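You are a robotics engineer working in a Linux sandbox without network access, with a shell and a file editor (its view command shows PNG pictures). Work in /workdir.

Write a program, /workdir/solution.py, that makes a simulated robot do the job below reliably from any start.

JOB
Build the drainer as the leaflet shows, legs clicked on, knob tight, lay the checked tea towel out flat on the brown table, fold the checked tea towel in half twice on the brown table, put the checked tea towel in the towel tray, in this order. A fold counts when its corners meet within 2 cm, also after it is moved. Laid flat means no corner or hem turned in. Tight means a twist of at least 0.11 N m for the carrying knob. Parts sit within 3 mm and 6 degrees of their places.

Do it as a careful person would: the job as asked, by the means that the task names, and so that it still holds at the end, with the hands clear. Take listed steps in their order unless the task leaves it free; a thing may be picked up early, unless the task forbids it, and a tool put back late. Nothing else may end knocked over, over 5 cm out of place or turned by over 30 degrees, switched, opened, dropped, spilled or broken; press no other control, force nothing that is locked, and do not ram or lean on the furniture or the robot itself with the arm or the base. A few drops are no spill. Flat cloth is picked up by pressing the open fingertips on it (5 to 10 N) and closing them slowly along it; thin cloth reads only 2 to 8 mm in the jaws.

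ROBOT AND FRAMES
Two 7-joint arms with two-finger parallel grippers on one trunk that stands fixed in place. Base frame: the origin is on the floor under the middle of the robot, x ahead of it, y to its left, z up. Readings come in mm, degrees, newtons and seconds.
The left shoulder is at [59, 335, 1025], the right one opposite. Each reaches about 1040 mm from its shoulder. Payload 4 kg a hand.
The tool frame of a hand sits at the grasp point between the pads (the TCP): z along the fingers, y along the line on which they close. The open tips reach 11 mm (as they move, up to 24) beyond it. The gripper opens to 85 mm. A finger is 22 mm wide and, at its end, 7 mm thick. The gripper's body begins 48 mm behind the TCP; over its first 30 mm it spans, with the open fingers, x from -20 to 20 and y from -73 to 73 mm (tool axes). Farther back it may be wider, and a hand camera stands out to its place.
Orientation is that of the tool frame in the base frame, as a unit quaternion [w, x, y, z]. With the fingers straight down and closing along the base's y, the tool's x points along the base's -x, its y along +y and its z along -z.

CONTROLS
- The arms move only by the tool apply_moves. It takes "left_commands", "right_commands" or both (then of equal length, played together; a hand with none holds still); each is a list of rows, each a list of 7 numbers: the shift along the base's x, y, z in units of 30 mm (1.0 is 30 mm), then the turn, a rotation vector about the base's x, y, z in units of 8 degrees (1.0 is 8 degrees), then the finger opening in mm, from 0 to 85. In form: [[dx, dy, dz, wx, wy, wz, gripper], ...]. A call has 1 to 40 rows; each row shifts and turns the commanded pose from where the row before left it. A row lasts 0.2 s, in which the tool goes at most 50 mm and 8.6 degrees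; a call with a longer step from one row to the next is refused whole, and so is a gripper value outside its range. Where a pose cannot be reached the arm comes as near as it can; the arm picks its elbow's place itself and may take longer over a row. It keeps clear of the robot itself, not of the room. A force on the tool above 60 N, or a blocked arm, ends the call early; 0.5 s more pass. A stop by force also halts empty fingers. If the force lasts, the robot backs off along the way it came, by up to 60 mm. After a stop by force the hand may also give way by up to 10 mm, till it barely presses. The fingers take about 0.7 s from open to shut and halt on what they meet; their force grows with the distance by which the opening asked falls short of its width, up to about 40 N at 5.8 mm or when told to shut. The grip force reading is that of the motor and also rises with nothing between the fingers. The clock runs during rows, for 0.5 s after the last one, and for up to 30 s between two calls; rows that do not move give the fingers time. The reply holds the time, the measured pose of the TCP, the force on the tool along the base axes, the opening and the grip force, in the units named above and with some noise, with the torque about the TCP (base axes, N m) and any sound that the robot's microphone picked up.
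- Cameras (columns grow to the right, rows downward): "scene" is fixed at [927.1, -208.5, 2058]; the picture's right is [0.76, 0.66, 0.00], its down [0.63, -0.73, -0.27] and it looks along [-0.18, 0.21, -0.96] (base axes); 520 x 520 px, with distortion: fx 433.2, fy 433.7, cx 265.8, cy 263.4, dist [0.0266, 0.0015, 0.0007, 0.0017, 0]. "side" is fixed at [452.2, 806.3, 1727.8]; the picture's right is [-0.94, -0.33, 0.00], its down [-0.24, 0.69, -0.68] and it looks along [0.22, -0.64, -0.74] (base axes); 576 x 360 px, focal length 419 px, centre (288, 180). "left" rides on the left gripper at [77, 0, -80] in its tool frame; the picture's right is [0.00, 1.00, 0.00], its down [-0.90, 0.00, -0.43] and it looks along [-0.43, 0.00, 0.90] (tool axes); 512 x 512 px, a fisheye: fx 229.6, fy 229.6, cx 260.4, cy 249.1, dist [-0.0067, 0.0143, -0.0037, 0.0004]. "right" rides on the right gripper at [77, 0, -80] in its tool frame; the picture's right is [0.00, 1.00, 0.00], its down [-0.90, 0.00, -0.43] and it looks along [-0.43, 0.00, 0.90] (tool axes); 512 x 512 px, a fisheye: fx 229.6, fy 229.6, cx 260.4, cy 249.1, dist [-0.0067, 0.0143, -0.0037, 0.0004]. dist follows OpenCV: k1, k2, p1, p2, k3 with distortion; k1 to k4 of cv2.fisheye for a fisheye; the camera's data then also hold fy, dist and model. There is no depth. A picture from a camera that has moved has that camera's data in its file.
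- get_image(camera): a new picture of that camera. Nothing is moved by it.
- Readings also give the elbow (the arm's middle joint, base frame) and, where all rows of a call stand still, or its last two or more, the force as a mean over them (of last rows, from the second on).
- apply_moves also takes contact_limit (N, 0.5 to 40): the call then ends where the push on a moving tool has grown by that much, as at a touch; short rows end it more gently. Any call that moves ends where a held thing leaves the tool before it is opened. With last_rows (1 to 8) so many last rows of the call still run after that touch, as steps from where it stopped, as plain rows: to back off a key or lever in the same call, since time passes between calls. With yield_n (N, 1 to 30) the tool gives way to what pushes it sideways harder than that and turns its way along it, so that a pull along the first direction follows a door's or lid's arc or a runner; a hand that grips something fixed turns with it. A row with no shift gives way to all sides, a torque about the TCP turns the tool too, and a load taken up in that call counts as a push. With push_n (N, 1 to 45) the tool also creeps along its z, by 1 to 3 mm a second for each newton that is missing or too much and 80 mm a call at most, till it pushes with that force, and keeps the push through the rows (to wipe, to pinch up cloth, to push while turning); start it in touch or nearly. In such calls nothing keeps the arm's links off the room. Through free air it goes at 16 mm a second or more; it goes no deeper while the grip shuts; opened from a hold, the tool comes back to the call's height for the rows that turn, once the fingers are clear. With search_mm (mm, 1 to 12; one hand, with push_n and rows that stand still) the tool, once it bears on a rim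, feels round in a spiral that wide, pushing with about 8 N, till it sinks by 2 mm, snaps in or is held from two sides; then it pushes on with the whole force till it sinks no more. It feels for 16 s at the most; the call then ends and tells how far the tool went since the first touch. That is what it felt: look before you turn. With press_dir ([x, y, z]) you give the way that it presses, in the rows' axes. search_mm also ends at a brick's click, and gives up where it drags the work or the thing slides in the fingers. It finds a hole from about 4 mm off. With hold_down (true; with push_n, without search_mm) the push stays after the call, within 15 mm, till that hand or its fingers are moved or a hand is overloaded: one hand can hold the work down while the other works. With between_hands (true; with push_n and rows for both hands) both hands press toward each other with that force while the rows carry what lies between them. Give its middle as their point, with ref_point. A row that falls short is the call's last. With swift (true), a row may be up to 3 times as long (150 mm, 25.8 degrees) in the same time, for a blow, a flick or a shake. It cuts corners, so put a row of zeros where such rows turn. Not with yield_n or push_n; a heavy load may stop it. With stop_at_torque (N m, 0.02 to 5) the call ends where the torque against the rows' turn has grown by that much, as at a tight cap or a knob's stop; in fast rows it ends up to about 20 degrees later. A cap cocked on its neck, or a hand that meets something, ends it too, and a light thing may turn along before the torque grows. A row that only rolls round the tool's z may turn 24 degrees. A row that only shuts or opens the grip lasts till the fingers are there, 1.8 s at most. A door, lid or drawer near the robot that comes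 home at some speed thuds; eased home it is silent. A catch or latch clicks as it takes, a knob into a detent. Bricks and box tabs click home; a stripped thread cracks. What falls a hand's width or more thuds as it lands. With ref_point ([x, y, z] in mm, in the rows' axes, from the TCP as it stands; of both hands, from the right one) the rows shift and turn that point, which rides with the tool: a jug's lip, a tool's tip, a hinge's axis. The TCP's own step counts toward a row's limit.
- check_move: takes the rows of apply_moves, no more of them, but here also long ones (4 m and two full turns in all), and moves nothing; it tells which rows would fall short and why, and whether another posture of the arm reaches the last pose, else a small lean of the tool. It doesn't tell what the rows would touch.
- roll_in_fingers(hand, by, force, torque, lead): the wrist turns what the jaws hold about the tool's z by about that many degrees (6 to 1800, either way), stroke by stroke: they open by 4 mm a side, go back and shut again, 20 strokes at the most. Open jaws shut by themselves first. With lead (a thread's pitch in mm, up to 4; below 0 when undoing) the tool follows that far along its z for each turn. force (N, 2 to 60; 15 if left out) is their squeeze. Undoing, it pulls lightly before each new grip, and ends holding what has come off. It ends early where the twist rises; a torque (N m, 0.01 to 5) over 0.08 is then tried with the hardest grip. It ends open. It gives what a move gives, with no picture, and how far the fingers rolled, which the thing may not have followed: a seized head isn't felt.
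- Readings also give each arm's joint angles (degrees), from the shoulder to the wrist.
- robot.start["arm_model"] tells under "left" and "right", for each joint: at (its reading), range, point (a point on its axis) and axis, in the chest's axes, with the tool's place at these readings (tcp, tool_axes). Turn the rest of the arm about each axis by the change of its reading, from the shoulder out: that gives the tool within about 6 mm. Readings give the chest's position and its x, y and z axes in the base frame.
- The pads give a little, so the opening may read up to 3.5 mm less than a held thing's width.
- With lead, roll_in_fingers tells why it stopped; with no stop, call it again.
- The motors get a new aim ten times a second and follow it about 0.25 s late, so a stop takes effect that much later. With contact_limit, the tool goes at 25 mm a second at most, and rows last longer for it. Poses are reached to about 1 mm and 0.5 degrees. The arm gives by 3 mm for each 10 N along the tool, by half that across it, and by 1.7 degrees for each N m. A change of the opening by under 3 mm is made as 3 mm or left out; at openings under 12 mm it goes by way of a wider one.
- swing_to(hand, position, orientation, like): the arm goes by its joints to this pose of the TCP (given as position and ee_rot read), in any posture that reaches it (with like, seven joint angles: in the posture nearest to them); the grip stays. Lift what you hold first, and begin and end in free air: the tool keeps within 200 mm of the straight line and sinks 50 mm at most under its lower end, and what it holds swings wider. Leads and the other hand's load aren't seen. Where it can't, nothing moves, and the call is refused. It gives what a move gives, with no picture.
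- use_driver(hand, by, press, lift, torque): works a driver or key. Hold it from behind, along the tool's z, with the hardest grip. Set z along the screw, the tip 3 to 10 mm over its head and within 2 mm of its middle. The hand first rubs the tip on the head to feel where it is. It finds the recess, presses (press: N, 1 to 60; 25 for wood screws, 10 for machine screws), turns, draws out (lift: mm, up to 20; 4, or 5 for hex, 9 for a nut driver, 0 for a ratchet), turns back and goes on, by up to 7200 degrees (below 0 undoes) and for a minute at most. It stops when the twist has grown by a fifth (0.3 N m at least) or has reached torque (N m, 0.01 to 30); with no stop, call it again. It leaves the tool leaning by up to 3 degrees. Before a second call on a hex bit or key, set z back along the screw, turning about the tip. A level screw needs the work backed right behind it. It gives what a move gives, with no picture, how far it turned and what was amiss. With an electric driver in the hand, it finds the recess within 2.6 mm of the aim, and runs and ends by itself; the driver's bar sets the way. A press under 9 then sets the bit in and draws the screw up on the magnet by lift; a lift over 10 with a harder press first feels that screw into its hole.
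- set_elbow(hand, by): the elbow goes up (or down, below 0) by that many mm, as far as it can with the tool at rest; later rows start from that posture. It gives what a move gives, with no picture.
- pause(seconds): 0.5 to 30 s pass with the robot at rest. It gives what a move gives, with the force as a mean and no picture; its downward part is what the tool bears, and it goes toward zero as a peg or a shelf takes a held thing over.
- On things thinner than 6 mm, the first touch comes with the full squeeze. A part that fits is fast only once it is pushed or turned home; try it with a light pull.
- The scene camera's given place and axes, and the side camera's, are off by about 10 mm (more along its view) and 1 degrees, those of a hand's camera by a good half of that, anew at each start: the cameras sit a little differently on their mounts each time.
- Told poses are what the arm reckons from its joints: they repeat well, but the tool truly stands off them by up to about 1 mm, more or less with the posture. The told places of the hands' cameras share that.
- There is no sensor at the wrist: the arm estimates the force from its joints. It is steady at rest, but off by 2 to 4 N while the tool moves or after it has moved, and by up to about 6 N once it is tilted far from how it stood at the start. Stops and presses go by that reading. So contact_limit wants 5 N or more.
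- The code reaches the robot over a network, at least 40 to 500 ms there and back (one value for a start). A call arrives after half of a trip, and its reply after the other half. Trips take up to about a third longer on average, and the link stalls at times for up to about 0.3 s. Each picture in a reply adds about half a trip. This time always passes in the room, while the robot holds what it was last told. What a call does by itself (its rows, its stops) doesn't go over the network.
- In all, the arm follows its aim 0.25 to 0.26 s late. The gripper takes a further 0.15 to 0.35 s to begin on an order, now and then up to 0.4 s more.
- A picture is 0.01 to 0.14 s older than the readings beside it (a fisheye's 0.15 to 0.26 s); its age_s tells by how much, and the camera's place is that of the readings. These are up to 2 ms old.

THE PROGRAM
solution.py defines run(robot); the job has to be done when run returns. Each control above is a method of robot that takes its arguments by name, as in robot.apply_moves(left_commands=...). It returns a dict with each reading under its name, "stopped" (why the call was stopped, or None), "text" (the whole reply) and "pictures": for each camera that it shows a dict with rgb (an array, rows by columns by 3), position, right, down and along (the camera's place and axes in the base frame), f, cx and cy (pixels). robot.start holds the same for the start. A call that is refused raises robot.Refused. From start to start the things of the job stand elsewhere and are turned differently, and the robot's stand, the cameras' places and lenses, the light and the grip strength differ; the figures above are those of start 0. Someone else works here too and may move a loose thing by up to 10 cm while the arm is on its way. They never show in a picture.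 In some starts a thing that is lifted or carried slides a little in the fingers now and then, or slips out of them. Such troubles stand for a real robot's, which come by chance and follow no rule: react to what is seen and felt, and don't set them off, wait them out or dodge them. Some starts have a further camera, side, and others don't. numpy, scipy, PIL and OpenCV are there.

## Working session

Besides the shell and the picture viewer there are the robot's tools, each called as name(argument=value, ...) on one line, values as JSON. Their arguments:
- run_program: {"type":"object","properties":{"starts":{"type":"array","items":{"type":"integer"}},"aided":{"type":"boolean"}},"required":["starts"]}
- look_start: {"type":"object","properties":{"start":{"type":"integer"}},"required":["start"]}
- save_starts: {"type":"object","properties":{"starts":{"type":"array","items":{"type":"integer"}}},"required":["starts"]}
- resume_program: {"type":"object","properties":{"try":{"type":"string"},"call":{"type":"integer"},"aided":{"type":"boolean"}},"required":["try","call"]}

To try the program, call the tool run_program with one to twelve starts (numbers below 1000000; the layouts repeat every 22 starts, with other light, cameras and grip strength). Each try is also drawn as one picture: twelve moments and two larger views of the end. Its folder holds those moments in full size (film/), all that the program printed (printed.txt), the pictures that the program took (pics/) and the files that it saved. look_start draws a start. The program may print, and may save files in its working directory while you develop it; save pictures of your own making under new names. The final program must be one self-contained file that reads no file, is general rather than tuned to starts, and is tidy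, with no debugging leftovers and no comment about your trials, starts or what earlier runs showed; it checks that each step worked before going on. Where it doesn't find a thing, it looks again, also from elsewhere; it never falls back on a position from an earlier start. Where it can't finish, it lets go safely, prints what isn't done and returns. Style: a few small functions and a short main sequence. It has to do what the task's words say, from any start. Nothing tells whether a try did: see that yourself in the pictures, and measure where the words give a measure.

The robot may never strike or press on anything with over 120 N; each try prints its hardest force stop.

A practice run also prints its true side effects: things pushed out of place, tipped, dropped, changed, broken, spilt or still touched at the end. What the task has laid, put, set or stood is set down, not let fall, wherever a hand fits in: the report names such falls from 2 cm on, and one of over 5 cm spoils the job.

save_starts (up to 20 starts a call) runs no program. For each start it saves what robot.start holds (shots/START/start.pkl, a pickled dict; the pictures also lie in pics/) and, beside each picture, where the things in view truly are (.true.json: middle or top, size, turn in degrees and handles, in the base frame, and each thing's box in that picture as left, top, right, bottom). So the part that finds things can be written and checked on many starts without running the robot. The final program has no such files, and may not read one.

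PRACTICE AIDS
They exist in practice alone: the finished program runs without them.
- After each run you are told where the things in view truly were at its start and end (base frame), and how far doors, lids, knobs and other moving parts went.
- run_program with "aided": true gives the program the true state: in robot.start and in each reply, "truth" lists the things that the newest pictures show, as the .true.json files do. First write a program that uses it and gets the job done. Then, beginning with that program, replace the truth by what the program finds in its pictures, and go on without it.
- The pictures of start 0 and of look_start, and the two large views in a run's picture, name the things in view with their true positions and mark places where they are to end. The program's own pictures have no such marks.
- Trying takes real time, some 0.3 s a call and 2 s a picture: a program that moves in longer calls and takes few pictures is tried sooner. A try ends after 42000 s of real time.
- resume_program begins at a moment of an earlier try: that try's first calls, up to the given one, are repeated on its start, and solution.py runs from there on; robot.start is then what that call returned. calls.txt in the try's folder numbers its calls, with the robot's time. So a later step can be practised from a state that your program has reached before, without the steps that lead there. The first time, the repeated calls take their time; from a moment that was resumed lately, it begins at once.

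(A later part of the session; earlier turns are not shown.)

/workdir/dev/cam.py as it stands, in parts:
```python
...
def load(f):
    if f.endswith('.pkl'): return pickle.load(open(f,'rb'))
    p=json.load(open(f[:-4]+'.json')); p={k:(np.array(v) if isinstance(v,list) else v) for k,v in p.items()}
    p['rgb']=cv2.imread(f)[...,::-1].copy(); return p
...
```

View /workdir/v/a.png

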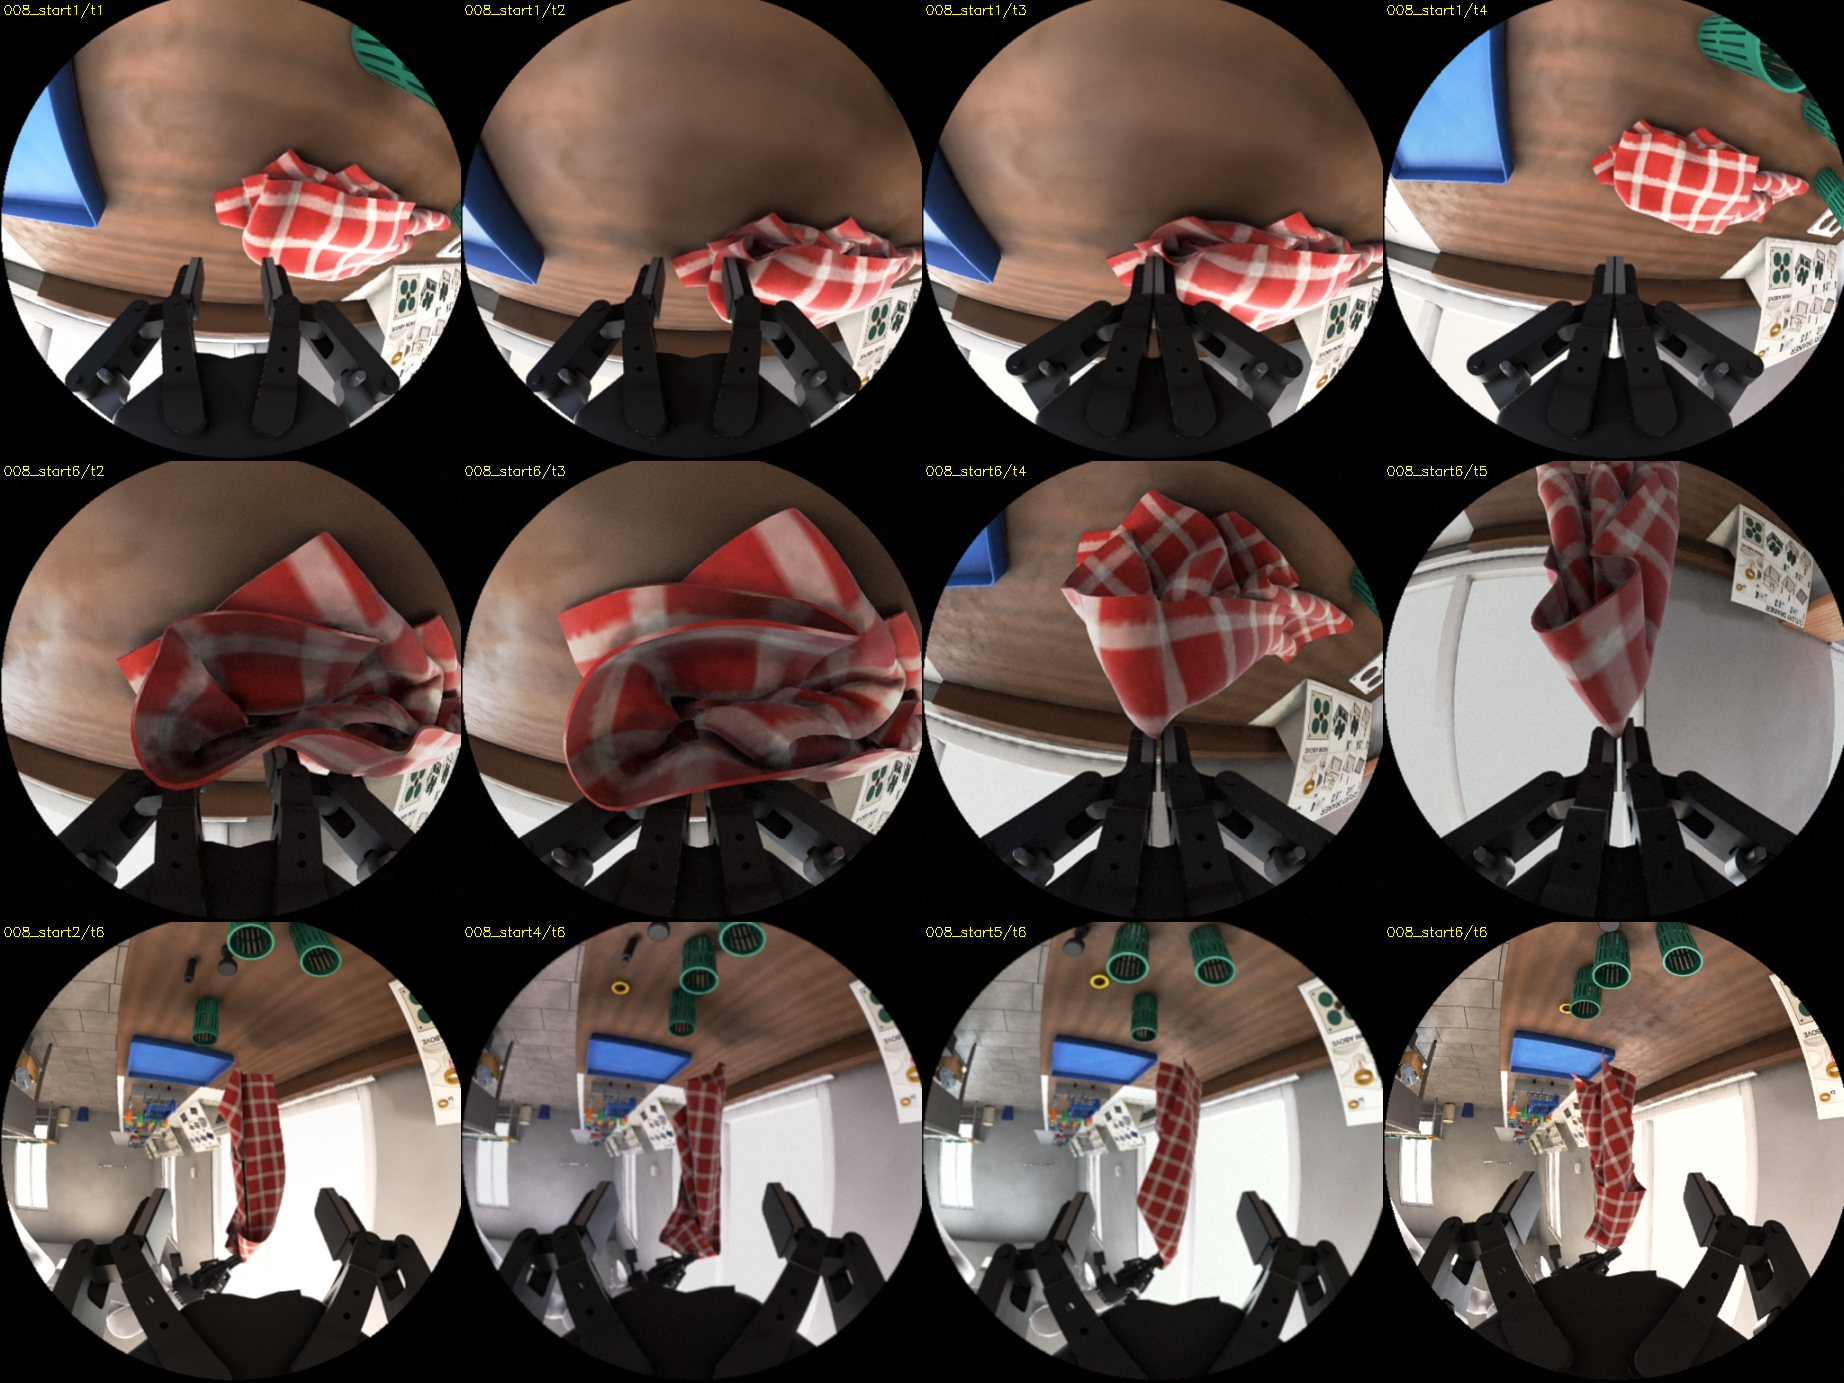

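View /workdir/v/b.png

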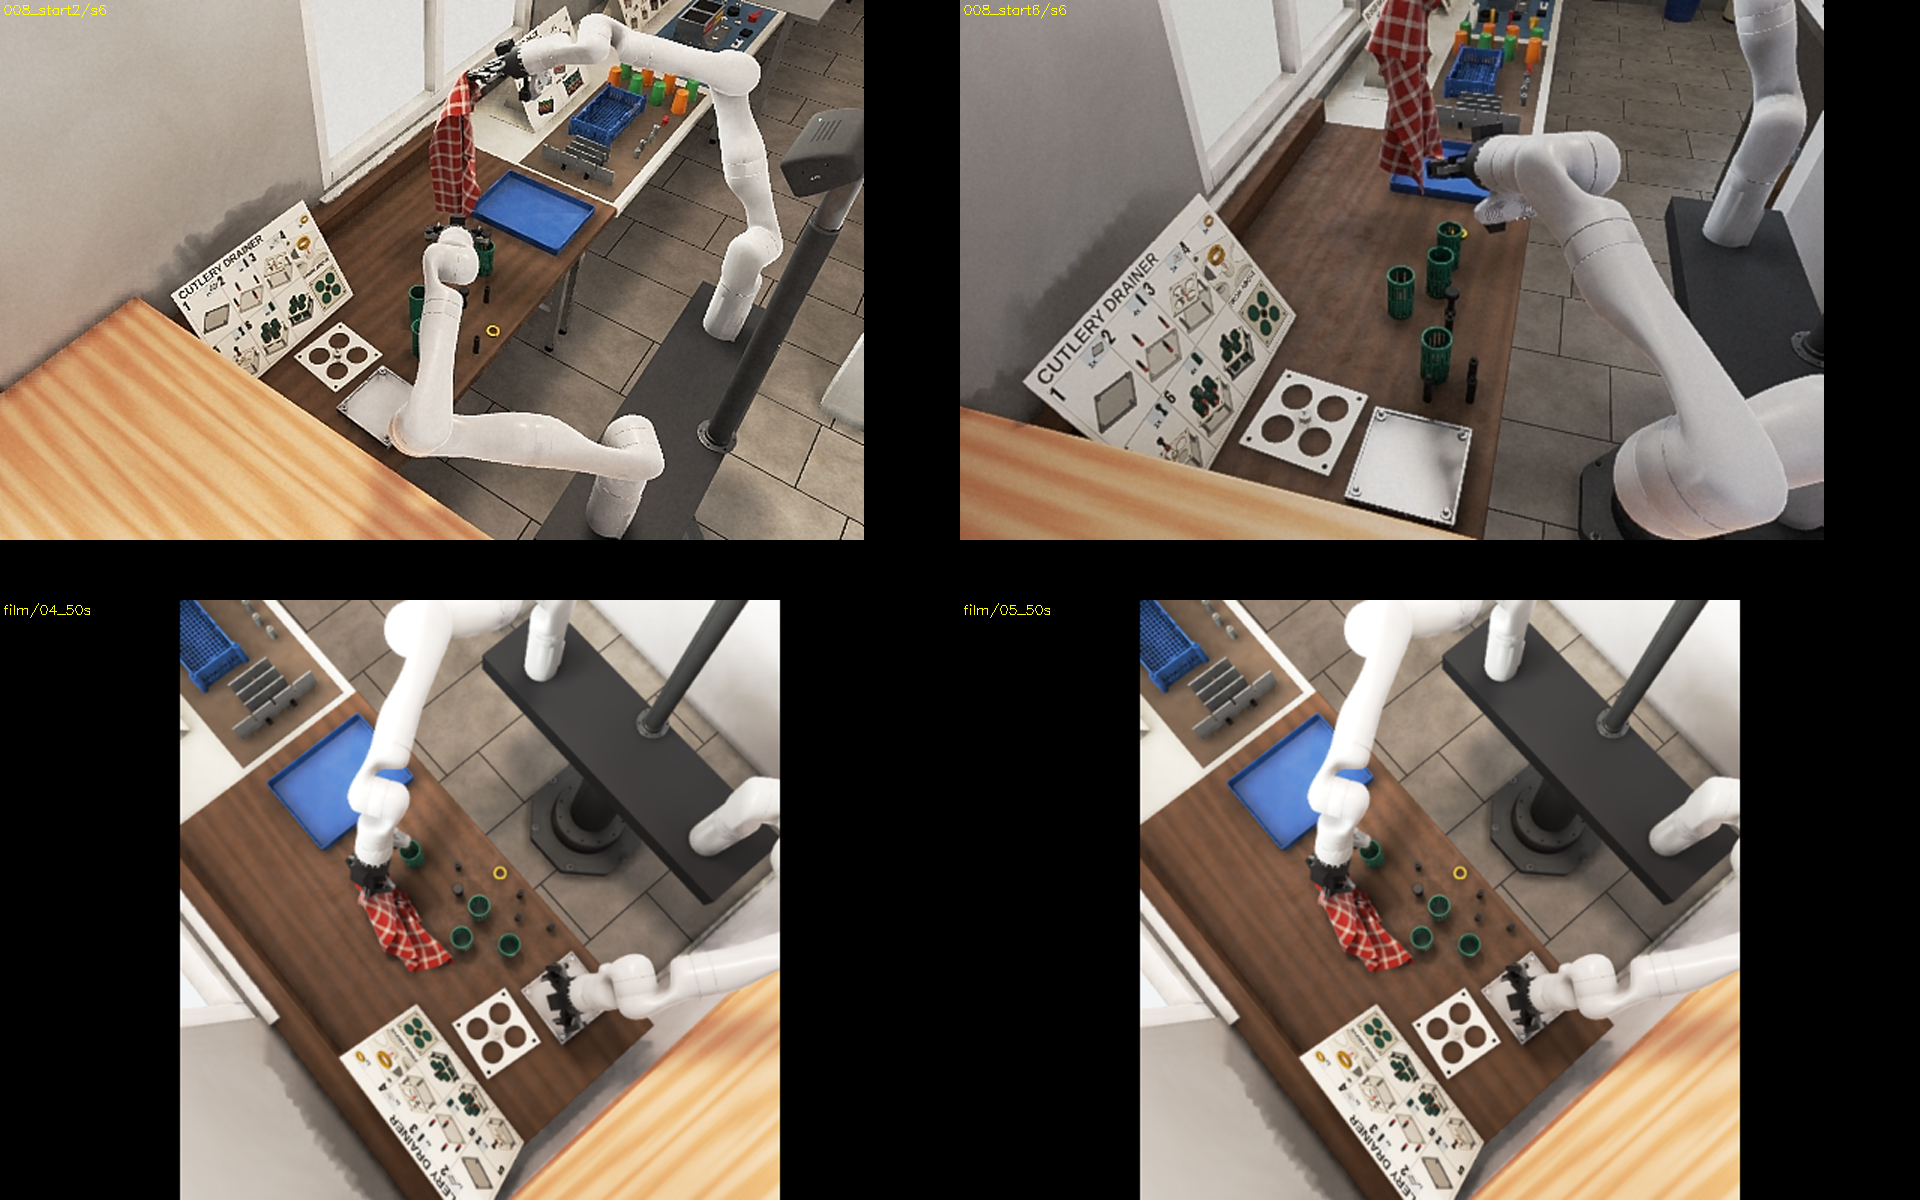

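```bash
cd /workdir
mkdir -p src; cat > src/a_head.py <<'E'
import itertools

import cv2
import numpy as np
from scipy import ndimage, optimize
from scipy.spatial.transform import Rotation

HANDS = ("left", "right")
SIDE = {"left": 1, "right": -1}
UP = np.array([0.0, 0.0, 1.0])
FINGERS_DOWN = Rotation.from_quat([0, 1, 0, 0])
TABLE = 740.0
E
cat > src/b_motion.py <<'E'


# ---------------------------------------------------------------- motion

def unit(degrees):
    return np.array([np.cos(np.radians(degrees)), np.sin(np.radians(degrees))])


def bearing(v):
    return np.degrees(np.arctan2(v[1], v[0]))


def wrap(degrees, period=360.0):
    return (degrees + period / 2) % period - period / 2


def turn_of(pose):
    """A pose is x, y, z, yaw, pitch, roll; with no angles the fingers point down."""
    return Rotation.from_euler("ZYX", pose[3:6], degrees=True) * FINGERS_DOWN


def tip_length(width):
    return np.interp(width, [16, 34, 52, 85], [24, 23, 20.3, 11])


def pose_at(point, angles, depth=0.0):
    """The pose that puts the spot `depth` beyond the TCP at `point`."""
    pose = np.array([*point, *angles], float)
    pose[:3] -= turn_of(pose).apply([0, 0, depth])
    return pose


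def shifted(pose, x=0.0, y=0.0, z=0.0):
    return pose + np.array([x, y, z, 0, 0, 0])


def facing(hand, heading, lean):
    """Angles with the fingers leaning towards `heading` and the camera on that side."""
    return [heading + 180 * SIDE[hand], lean, 0.0]


class Arms:
    """Plays paths of poses on the two arms and keeps the newest readings."""

    def __init__(self, robot):
        self.robot = robot
        self.reply = robot.start
        self.opening = {h: float(np.clip(self.reply[h + "_width"], 0, 85)) for h in HANDS}
        self.aim = {h: np.zeros(6) for h in HANDS}
        for hand in HANDS:
            self.aim[hand][3] = SIDE[hand] * (170 - self.reply[hand + "_joint angles"][6])
            self.aim[hand] = self.pose(hand)

    def pose(self, hand):
        w, x, y, z = self.reply[hand + "_ee_rot"]
        angles = (Rotation.from_quat([x, y, z, w]) * FINGERS_DOWN.inv()).as_euler("ZYX", degrees=True)
        angles[0] = self.aim[hand][3] + wrap(angles[0] - self.aim[hand][3])
        return np.array([*self.reply[hand + "_position"], *angles])

    def width(self, hand):
        return self.reply[hand + "_width"]

    def force(self, hand):
        return np.array(self.reply[hand + "_contact_force"])

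    def heard(self, sound):
        return any(line.startswith("heard") and sound in line for line in self.reply["text"].splitlines())

    def take(self, reply, exact=False):
        """Note a reply. After a plain move the aim is only nudged towards the noisy reading."""
        self.reply = reply
        for hand in HANDS:
            roll = self.reply[hand + "_joint angles"][6]
            if not exact:
                self.aim[hand][3] = self.yaw_guess(hand, roll)
            error = self.pose(hand) - self.aim[hand]
            self.aim[hand] += error * (0.3 if exact and np.abs(error).max() < 2.5 else 1.0)

    def yaw_guess(self, hand, roll):
        reach = np.array(self.reply[hand + "_position"][:2]) - self.reply[hand + "_elbow"][:2]
        return bearing(reach) + SIDE[hand] * (180 - roll)

    def play(self, tracks, **options):
        """Play one pose and opening per row for each hand; False if that was cut short."""
        count = len(next(iter(tracks.values())))
        for first in range(0, count, 40):
            commands = {}
            for hand, track in tracks.items():
                rows = []
                for pose, opening in track[first:first + 40]:
                    turn = (turn_of(pose) * turn_of(self.aim[hand]).inv()).as_rotvec(degrees=True)
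                    shift = pose[:3] - self.aim[hand][:3]
                    rows.append([*map(float, shift / 30), *map(float, turn / 8), float(opening)])
                    self.aim[hand], self.opening[hand] = np.array(pose, float), opening
                commands[hand + "_commands"] = rows
            reply = self.robot.apply_moves(**commands, **options)
            self.take(reply, exact=not reply["stopped"] and "push_n" not in options)
            if reply["stopped"]:
                return False
        return True

    def move(self, paths, opening=None, step=45.0, turn=8.0, **options):
        """Move each hand in `paths` through its poses, the hands keeping pace with each other."""
        paths = {h: [self.aim[h], *np.atleast_2d(p)] for h, p in paths.items()}
        tracks = {h: [] for h in paths}
        for k in range(1, len(next(iter(paths.values())))):
            spans = [p[k] - p[k - 1] for p in paths.values()]
            rows = max(max(np.linalg.norm(s[:3]) / step, np.linalg.norm(s[3:]) / turn) for s in spans)
            shares = np.linspace(0, 1, max(1, int(np.ceil(rows))) + 1)[1:]
            for (hand, path), span in zip(paths.items(), spans):
                width = self.opening[hand] if opening is None else opening
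                tracks[hand] += [(path[k - 1] + s * span, width) for s in shares]
        return self.play(tracks, **options)

    def fingers(self, hands, openings, **options):
        """Stand still while the fingers go through these openings, one per row."""
        return self.play({h: [(self.aim[h].copy(), w) for w in openings] for h in hands}, **options)

    def picture(self, camera):
        return self.robot.get_image(camera=camera)["pictures"][camera]
E
cat > dev/dbg.py <<'E'


# ---------------------------------------------------------------- DEV ONLY
import pickle, time
LOG = open("log.txt", "w")
def log(*a):
    print(*[np.round(x, 1).tolist() if isinstance(x, (np.ndarray, float)) else x for x in a], file=LOG, flush=True)
def show(A, tag, hands=HANDS):
    r = A.reply
    extra = [l[:90] for l in r['text'].split('\n') if not l.startswith(('time', 'left_', 'right_', 'chest', 'left j', 'right j', 'stopped'))]
    for h in hands:
        log(tag, h[0], 't', r.get('time'), A.pose(h), 'F', r[h + '_contact_force'], 'w', r[h + '_width'], r[h + '_finger_force'], 'j7', r[h + '_joint angles'][6], (r['stopped'] or '')[:70], extra or '')
def truth(A, cam='scene'):
    return A.robot.get_image(camera=cam)['truth']
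def towel(A, tag=''):
    for cam in ('scene', 'side', 'left', 'right'):
        for t in truth(A, cam):
            if 'checked' in t['name']:
                log(tag, 't', A.reply.get('time'), t['own_corners'], 'open', t['lies_open'], 'top', t['top_z'], {k: v for k, v in t.items() if k not in ('name', 'centre', 'corners', 'top_z', 'own_corners', 'lies_open')} or '')
                return np.array(t['own_corners'])
def snap(A, cam, name):
    pic = A.picture(cam)
    pickle.dump(pic, open(name + '.pkl', 'wb'))
    return pic
BASES = [(610,358),(622,393),(617,394),(618,369),(598,336),(610,387),(621,420),(601,355),(610,360),(615,342),(613,371),(612,368),(621,352),(627,373),(608,363),(622,400),(618,418),(616,348),(614,362),(614,406),(614,421),(614,411)]
def layout(robot):
    b = [t for t in robot.start['truth'] if t['name'] == 'drainer base'][0]['centre'][:2]
    return int(np.argmin(np.linalg.norm(np.array(BASES) - b, axis=1)))
def clear_table(A):
    T = [t for t in A.robot.start['truth'] if t['name'] in ('cutlery cup', 'drainer leg', 'carrying knob', 'marker ring')]
    P = [t for t in A.robot.start['truth'] if t['name'] == 'hole plate'][0]
    B = [t for t in A.robot.start['truth'] if t['name'] == 'drainer base'][0]
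    home = {h: np.array([480, 260 * SIDE[h], 960, *facing(h, 0, 10)]) for h in HANDS}
    A.move(home, swift=True, step=100, turn=20)
    T.sort(key=lambda t: (-t['size'][2], t['centre'][0]))
    last = None
    for t in T + [P]:
        x, y, _ = t['centre']; h = 'left' if y > 20 else 'right'
        if last and last != h: A.move({last: home[last]}, swift=True, step=120, turn=20)
        last = h
        az = bearing(np.array([x - 59, y - 335 * SIDE[h]])); lean = max(0, (np.hypot(x - 59, y - 335 * SIDE[h]) - 660) / 5)
        if t is P: az = 0
        z = {98: 822, 66: 790, 9: 743, 31: 749}[int(t['size'][2])]; w = 38 if t is P else t['size'][0] + 18
        g = pose_at([x, y, z], facing(h, az, lean), 24); up = shifted(g, z=900 - g[2] + (50 if z > 800 else 0))
        out = up.copy(); out[0] = 420; out[1] = SIDE[h] * max(abs(y), 100)
        A.move({h: [up]}, opening=w, swift=True, step=110, turn=20)
        tr = [(up + (g - up) * s, w) for s in (.3, .6, .85, 1, 1)] + [(g, 0)] * 4 + [(g + (up - g) * s, 0) for s in (.3, .65, 1)]
        if t is P:
            out = pose_at([B['centre'][0], B['centre'][1], 785], facing(h, B['yaw'] - P['yaw'], lean), 24)
            tr += [(up + (shifted(out, z=60) - up) * s, 0) for s in (.25, .5, .75, 1)] + [(shifted(out, z=30), 0), (out, 0), (out, 0)] + [(out, w)] * 3 + [(shifted(out, z=80), w), (shifted(out, z=160), w)]
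        else:
            tr += [(up + (out - up) * s, 0) for s in (.25, .5, .75, 1, 1)] + [(out, w + 5)] * 2
        A.play({h: tr}, swift=True)
    log('cleared', A.reply['time'], [(t['name'], t['centre']) for t in truth(A) if 'centre' in t and t['centre'][2] > 700 and t['name'] in ('cutlery cup', 'drainer leg', 'carrying knob', 'marker ring')])
E
cat > dev/exp1.py <<'E'

SHOULDER = {h: np.array([59, 335 * SIDE[h], 1025.]) for h in HANDS}
def tip_pose(h, xy, z, heading, lean, w=0):
    """lowest corner of the fingertips at height z over xy"""
    p = pose_at([xy[0], xy[1], z], facing(h, heading, lean), tip_length(w))
    a = np.radians(lean); d = unit(heading)
    return shifted(p, *(d * 11 * np.cos(a) * np.sign(lean) * 0.5), 11 * abs(np.sin(a)))
def pinch(A, spots, w, f=7, tag=''):
    """spots: hand -> (xy, heading, lean)"""
    P = {h: tip_pose(h, s[0], TABLE + 3, s[1], s[2], w) for h, s in spots.items()}
    A.move({h: [shifted(p, z=70), shifted(p, z=20), shifted(p, z=6), p] for h, p in P.items()}, opening=w)
    show(A, tag + ' down', list(P))
    A.fingers(list(P), [w] * 3 + list(np.linspace(w, 0, 7)[1:]) + [0] * 2, push_n=f, press_dir=[0, 0, -1])
    show(A, tag + ' pinch', list(P))
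def overview(A, name):
    A.move({h: [shifted(A.aim[h], z=max(0, 860 - A.aim[h][2])), np.array([610, 175 * SIDE[h] - 20, 1020, *facing(h, 0, 20)])] for h in HANDS})
    for h in HANDS: snap(A, h, name + '_' + h)
    return towel(A, name)
def stretch(A, most):
    gap = np.linalg.norm(A.aim['left'][:2] - A.aim['right'][:2]); d = (most - gap) / 2
    A.move({h: shifted(A.aim[h], y=d * SIDE[h]) for h in HANDS}, step=5, contact_limit=5)
    show(A, 'stretch')
    return np.linalg.norm(A.aim['left'][:2] - A.aim['right'][:2])
def lay(A, gap, hang, xend, yc, lean_end, w, iron=False):
    def at(x, z, lean): return {h: tip_pose(h, (x, yc + SIDE[h] * gap / 2), z, 0, lean) for h in HANDS}
    way = [at(xend + hang + 40, TABLE + hang + 60, 45)]
    A.move({h: [p[h] for p in way] for h in HANDS}); A.fingers(HANDS, [0] * 3); towel(A, 'hang'); snap(A, 'side', 'hang%d' % A.reply['time'])
    way = [at(xend + hang - 20, TABLE + hang - 20, 45), at(xend + 90, TABLE + 50, lean_end), at(xend + 20, TABLE + 15, lean_end), at(xend, TABLE + 5, lean_end)]
    A.move({h: [p[h] for p in way] for h in HANDS}, step=30); show(A, 'laid'); towel(A, 'laid')
    release(A, HANDS, w, iron)
def release(A, hands, w, iron):
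    if iron:
        A.fingers(hands, [0] * 2 + list(np.linspace(0, w, 5)[1:]) + [w], push_n=3, press_dir=[0, 0, -1])
    else:
        A.fingers(hands, [w])
    A.move({h: [shifted(A.aim[h], z=15), shifted(A.aim[h], z=80)] for h in hands}, step=30)
def arc(p0, p1, peak, n=10):
    s = np.linspace(0, np.pi, n + 1)[1:]
    return [shifted(p0 + (p1 - p0) * (1 - np.cos(t)) / 2, z=peak * np.sin(t)) for t in s]
def inset(C, i, a, b=None):
    """a along the edge to the other corner of the same long side, b along the short side"""
    j = {0: 1, 1: 0, 2: 3, 3: 2}[i]; k = {0: 3, 3: 0, 1: 2, 2: 1}[i]; b = a if b is None else b
    u = C[j, :2] - C[i, :2]; v = C[k, :2] - C[i, :2]
    return C[i, :2] + a * u / np.linalg.norm(u) + b * v / np.linalg.norm(v)
def run(robot):
    k = layout(robot); A = Arms(robot)
    clear_table(A)
    #        generic w  a   b  dirn  lean0 lean1 iron  peak  f2
    par = {1: (0, 30, 28, 16, 'fn', 28, 28, 0, .8, 'x'), 2: (0, 30, 28, 16, 'fn', 28, 58, 0, .8, 'y'), 3: (0, 20, 22, 14, 'fn', 28, 45, 0, .8, 'x'),
           5: (0, 30, 28, 16, 'nf', 50, 25, 0, .8, 'y'), 6: (0, 40, 34, 20, 'fn', 28, 45, 1, .8, 'x'), 13: (0, 30, 28, 16, 'fn', 28, 45, 1, .6, 'y'),
           10: (1, 30, 28, 16, 'nf', 25, 25, 1, .8, 'x'), 11: (1, 24, 24, 12, 'fn', 28, 58, 0, 1., 'x'), 15: (1, 30, 28, 25, 'fn', 28, 45, 0, .8, 'y'), 16: (1, 40, 34, 16, 'nf', 55, 25, 0, .6, 'x')}[k]
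    generic, w, a, b, dirn, lean0, lean1, iron, peak, f2 = par; log(par)
    overview(A, 'o0')
    if generic:
        pinch(A, {'left': ((805, 108), -15, 25), 'right': ((835, -135), 15, 28)}, 30, tag='ends')
        A.move({h: [shifted(A.aim[h], z=100), tip_pose(h, (760, SIDE[h] * 190 - 20), 1180, 0, 45)] for h in HANDS}); show(A, 'up')
        gap = stretch(A, 620) - 12
        lay(A, gap, 380, 530, -20, 25, 40)
        C = overview(A, 'o1')
        far = sorted([(0, 1), (2, 3)], key=lambda p: -C[list(p), 0].sum())[0]; far = sorted(far, key=lambda i: -C[i, 1])
        mid = C[:, :2].mean(0); u = C[far[0], :2] - C[far[1], :2]; u /= np.linalg.norm(u); v = np.array([-u[1], u[0]])
        hd = bearing(-v)
        pinch(A, {h: (C[i, :2] - SIDE[h] * u * a + v * b, hd, 32) for h, i in zip(HANDS, far)}, w, tag='pair')
    else:
        pinch(A, {'right': ((782, -27), 10, 25)}, w, tag='c2')
        A.move({'right': [shifted(A.aim['right'], z=80), shifted(A.aim['right'], y=-170, z=130)]}); show(A, 'c2 up', ['right'])
        pinch(A, {'left': ((797, 118), -15, 25)}, w, tag='c3')
    A.move({h: [shifted(A.aim[h], z=100), tip_pose(h, (780, SIDE[h] * 170 - 20), 1150, 0, 45)] for h in HANDS}); show(A, 'up')
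    gap = stretch(A, 560) - 8
    lay(A, gap, 340, 545, -30, 25, 40, iron)
    C = overview(A, 'o2')
    sides = [np.linalg.norm(C[i] - C[i - 1]) for i in range(4)]; log('sides', np.array(sides))
    if min(sides) < 250: return
    prs = sorted([(0, 1), (2, 3)], key=lambda p: C[list(p), 0].sum()); near, far = [sorted(p, key=lambda i: -C[i, 1]) for p in prs]
    src, dst = (far, near) if dirn == 'fn' else (near, far)
    hd = bearing(C[list(far), :2].sum(0) - C[list(near), :2].sum(0))
    pinch(A, {h: (inset(C, i, a, b), hd, lean0) for h, i in zip(HANDS, src)}, w, tag='f1')
    half = np.linalg.norm(inset(C, src[0], a, b) - inset(C, dst[0], a, b)) / 2
    A.move({h: arc(A.aim[h], tip_pose(h, inset(C, j, a, b), TABLE + 10, hd, lean1), half * peak) for h, j in zip(HANDS, dst)}); show(A, 'f1 end'); towel(A, 'f1 held')
    for h in HANDS: snap(A, h, 'f1held_' + h)
    snap(A, 'side', 'f1held_side')
    release(A, HANDS, w + 10, iron)
    D = overview(A, 'o3')
    log('fold1 err', np.array([D[i] - D[j] for i, j in zip(src, dst)]))
    if max(np.linalg.norm(D[i] - D[j]) for i, j in zip(src, dst)) > 70: return
    u = D[dst[0], :2] - D[dst[1], :2]; u /= np.linalg.norm(u); v = unit(hd) * (1 if dirn == 'fn' else -1)
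    s0 = D[dst[0], :2] - u * (22 if f2 == 'x' else 34) + v * 75; s1 = D[dst[1], :2] + u * (22 if f2 == 'x' else 34) + v * 75
    h = 'right' if dirn == 'fn' else 'left'; o = 'left' if h == 'right' else 'right'
    A.move({o: np.array([480, 380 * SIDE[o], 1080, *facing(o, 0, 20)])})
    if h == 'left': s0, s1 = s1, s0
    hd2 = bearing(u * -SIDE[h]) if f2 == 'x' else hd
    l0, l1 = (40, 0) if f2 == 'x' else (35, 20)
    if dirn == 'nf': l0, l1, hd2 = (45, 25, hd - 30)
    pinch(A, {h: (s0, hd2, l0)}, 40, tag='f2')
    A.move({h: arc(A.aim[h], tip_pose(h, s1, TABLE + 14, hd2, l1), np.linalg.norm(s1 - s0) / 2 * peak, 12)}); show(A, 'f2 end', [h]); towel(A, 'f2 held'); snap(A, 'side', 'f2held_side')
    release(A, [h], 50, iron)
    E = overview(A, 'o4'); log('fold2 spread', np.array([np.linalg.norm(E[i] - E[j]) for i in range(4) for j in range(i)]))
    if dirn != 'fn': return
    h = 'right'; s = E[:, :2].mean(0) + u * 32 + v * 70
    pinch(A, {h: (s, bearing(u), 0)}, 50, tag='carry')
    A.move({h: [tip_pose(h, s + u * 100, 900, bearing(u), 0), tip_pose(h, s + u * 150, 1030, bearing(u), 0)]}, step=30); show(A, 'carry up', [h]); towel(A, 'carry'); snap(A, 'side', 'carry_side')
    A.move({h: [tip_pose(h, (830, -420), 1030, 0, 30), tip_pose(h, (800, -420), 960, 0, 25), tip_pose(h, (660, -420), 800, 0, 5), tip_pose(h, (600, -420), 760, 0, 0)]}, step=30); show(A, 'in tray', [h])
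    release(A, [h], 60, iron)
    A.move({h: np.array([600, -420, 1000, *facing(h, 0, 20)])}); snap(A, h, 'o5_right')
    E = towel(A, 'end'); log('end spread', np.array([np.linalg.norm(E[i] - E[j]) for i in range(4) for j in range(i)]))
E
cat src/a_head.py src/b_motion.py dev/dbg.py dev/exp1.py > solution.py
cat > dev/fake.py <<'E'
"""kinematic stand-in robot to catch syntax/limit errors before a real run"""
import pickle, json, numpy as np, copy
from scipy.spatial.transform import Rotation as Rot
class Fake:
    class Refused(Exception): pass
    def __init__(s,n,hook=None):
        s.start=pickle.load(open(f'/workdir/shots/{n}/start.pkl','rb')); s.start['truth']=json.load(open(f'/workdir/shots/{n}/pics/000_scene.true.json'))['things']
        s.st={k:v for k,v in s.start.items() if k!='pictures'}; s.st['pictures']={}; s.hook=hook; s.worst=0
    def apply_moves(s,**k):
        st=s.st=copy.deepcopy(s.st); n=0
        for h,sg in(('left',1),('right',-1)):
            rows=k.get(h+'_commands')
            if not rows: continue
            assert len(rows)<=40; n=len(rows)
            p=np.array(st[h+'_position']); q=st[h+'_ee_rot']; R=Rot.from_quat([*q[1:],q[0]]); m=3 if k.get('swift') else 1
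            for r in rows:
                r=np.array(r); w=r[3:6]*8
                pure=np.linalg.norm(r[:3])<1e-6 and np.linalg.norm(np.cross(w,R.apply([0,0,1])))<0.3
                assert np.linalg.norm(r[:3])*30<=50*m and np.linalg.norm(w)<=max(8.6*m,24*pure) and 0<=r[6]<=85,(h,r)
                p=p+r[:3]*30; R=Rot.from_rotvec(w,degrees=True)*R
                st[h+'_joint angles'][6]+=sg*(w@R.apply([0,0,1]))
                d=np.linalg.norm(p-R.apply([0,0,309.5])-[59,335*sg,1025])
                if d>725: print('  far',h,p.round(),round(d),'t',round(st['time'],1))
            q=R.as_quat(); st[h+'_position']=list(p); st[h+'_ee_rot']=[q[3],*q[:3]]; st[h+'_width']=max(rows[-1][6],2)
        st['time']+=n*.2+.8; return st
    def get_image(s,camera):
        if s.hook: s.hook(s)
        return dict(pictures={camera:s.start['pictures'][camera]},truth=s.st['truth'],stopped=None,text='')
E
mkdir -p scratch; cd scratch; cat > ../t.py <<'E'
import sys; sys.path[:0]=['/workdir','/workdir/dev']
import solution, fake
def hook(s):
    for t in s.st['truth']:
        if 'checked' in t['name']:
            t['own_corners']=[[880,220,741],[880,-280,741],[530,-280,741],[530,220,741]]
for n in (1,2,5,10,15,16):
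    r=fake.Fake(n,hook); solution.run(r); print(n,r.st['time'])
E
python3 ../t.py 2>&1 | tail -30
```

```text
  far left [ 912.  246. 1165.] 734 t 100.0
  far right [ 912. -306. 1165.] 729 t 100.0
  far left [ 912.  246. 1165.] 734 t 101.6
  far left [ 912.  246. 1165.] 734 t 101.6
  far left [ 912.  246. 1165.] 734 t 101.6
  far right [ 912. -306. 1165.] 729 t 101.6
  far right [ 912. -306. 1165.] 729 t 101.6
  far right [ 912. -306. 1165.] 729 t 101.6
5 126.99999999999999
  far left [ 899.  285. 1205.] 740 t 93.0
  far left [ 937.  284. 1205.] 772 t 93.0
  far right [ 899. -325. 1205.] 738 t 93.0
  far right [ 937. -324. 1205.] 770 t 93.0
  far left [ 937.  284. 1205.] 772 t 94.8
  far left [ 937.  284. 1205.] 772 t 94.8
  far left [ 937.  284. 1205.] 772 t 94.8
  far right [ 937. -324. 1205.] 770 t 94.8
  far right [ 937. -324. 1205.] 770 t 94.8
  far right [ 937. -324. 1205.] 770 t 94.8
  far left [ 922.  284. 1185.] 749 t 96.2
  far left [ 907.  284. 1165.] 726 t 96.2
  far right [ 922. -324. 1185.] 747 t 96.2
Traceback (most recent call last):
  File "/workdir/scratch/../t.py", line 8, in <module>
    r=fake.Fake(n,hook); solution.run(r); print(n,r.st['time'])
                         ~~~~~~~~~~~~^^^
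  File "/workdir/solution.py", line 247, in run
    mid = C[:, :2].mean(0); u = C[far[0], :2] - C[far[1], :2]; u /= np.linalg.norm(u); v = np.array([-u[1], u[0]])
                                                               ^^^^^^^^^^^^^^^^^^^^^^
numpy._core._exceptions._UFuncOutputCastingError: Cannot cast ufunc 'divide' output from dtype('float64') to dtype('int64') with casting rule 'same_kind'
```

```bash
cd /workdir; sed -i 's/TABLE + hang + 60, 45)/TABLE + hang + 60, 60)/; s/TABLE + hang - 20, 45)/TABLE + hang - 20, 55)/' dev/exp1.py; sed -i "s/return np.array(t\['own_corners'\])/return np.array(t['own_corners'], float)/" dev/dbg.py; cat src/a_head.py src/b_motion.py dev/dbg.py dev/exp1.py > solution.py; cd scratch; python3 ../t.py 2>&1 | tail -30
```

```text
1 124.59999999999998
2 125.19999999999999
5 126.99999999999999
10 149.39999999999998
15 146.79999999999998
16 146.79999999999998
```

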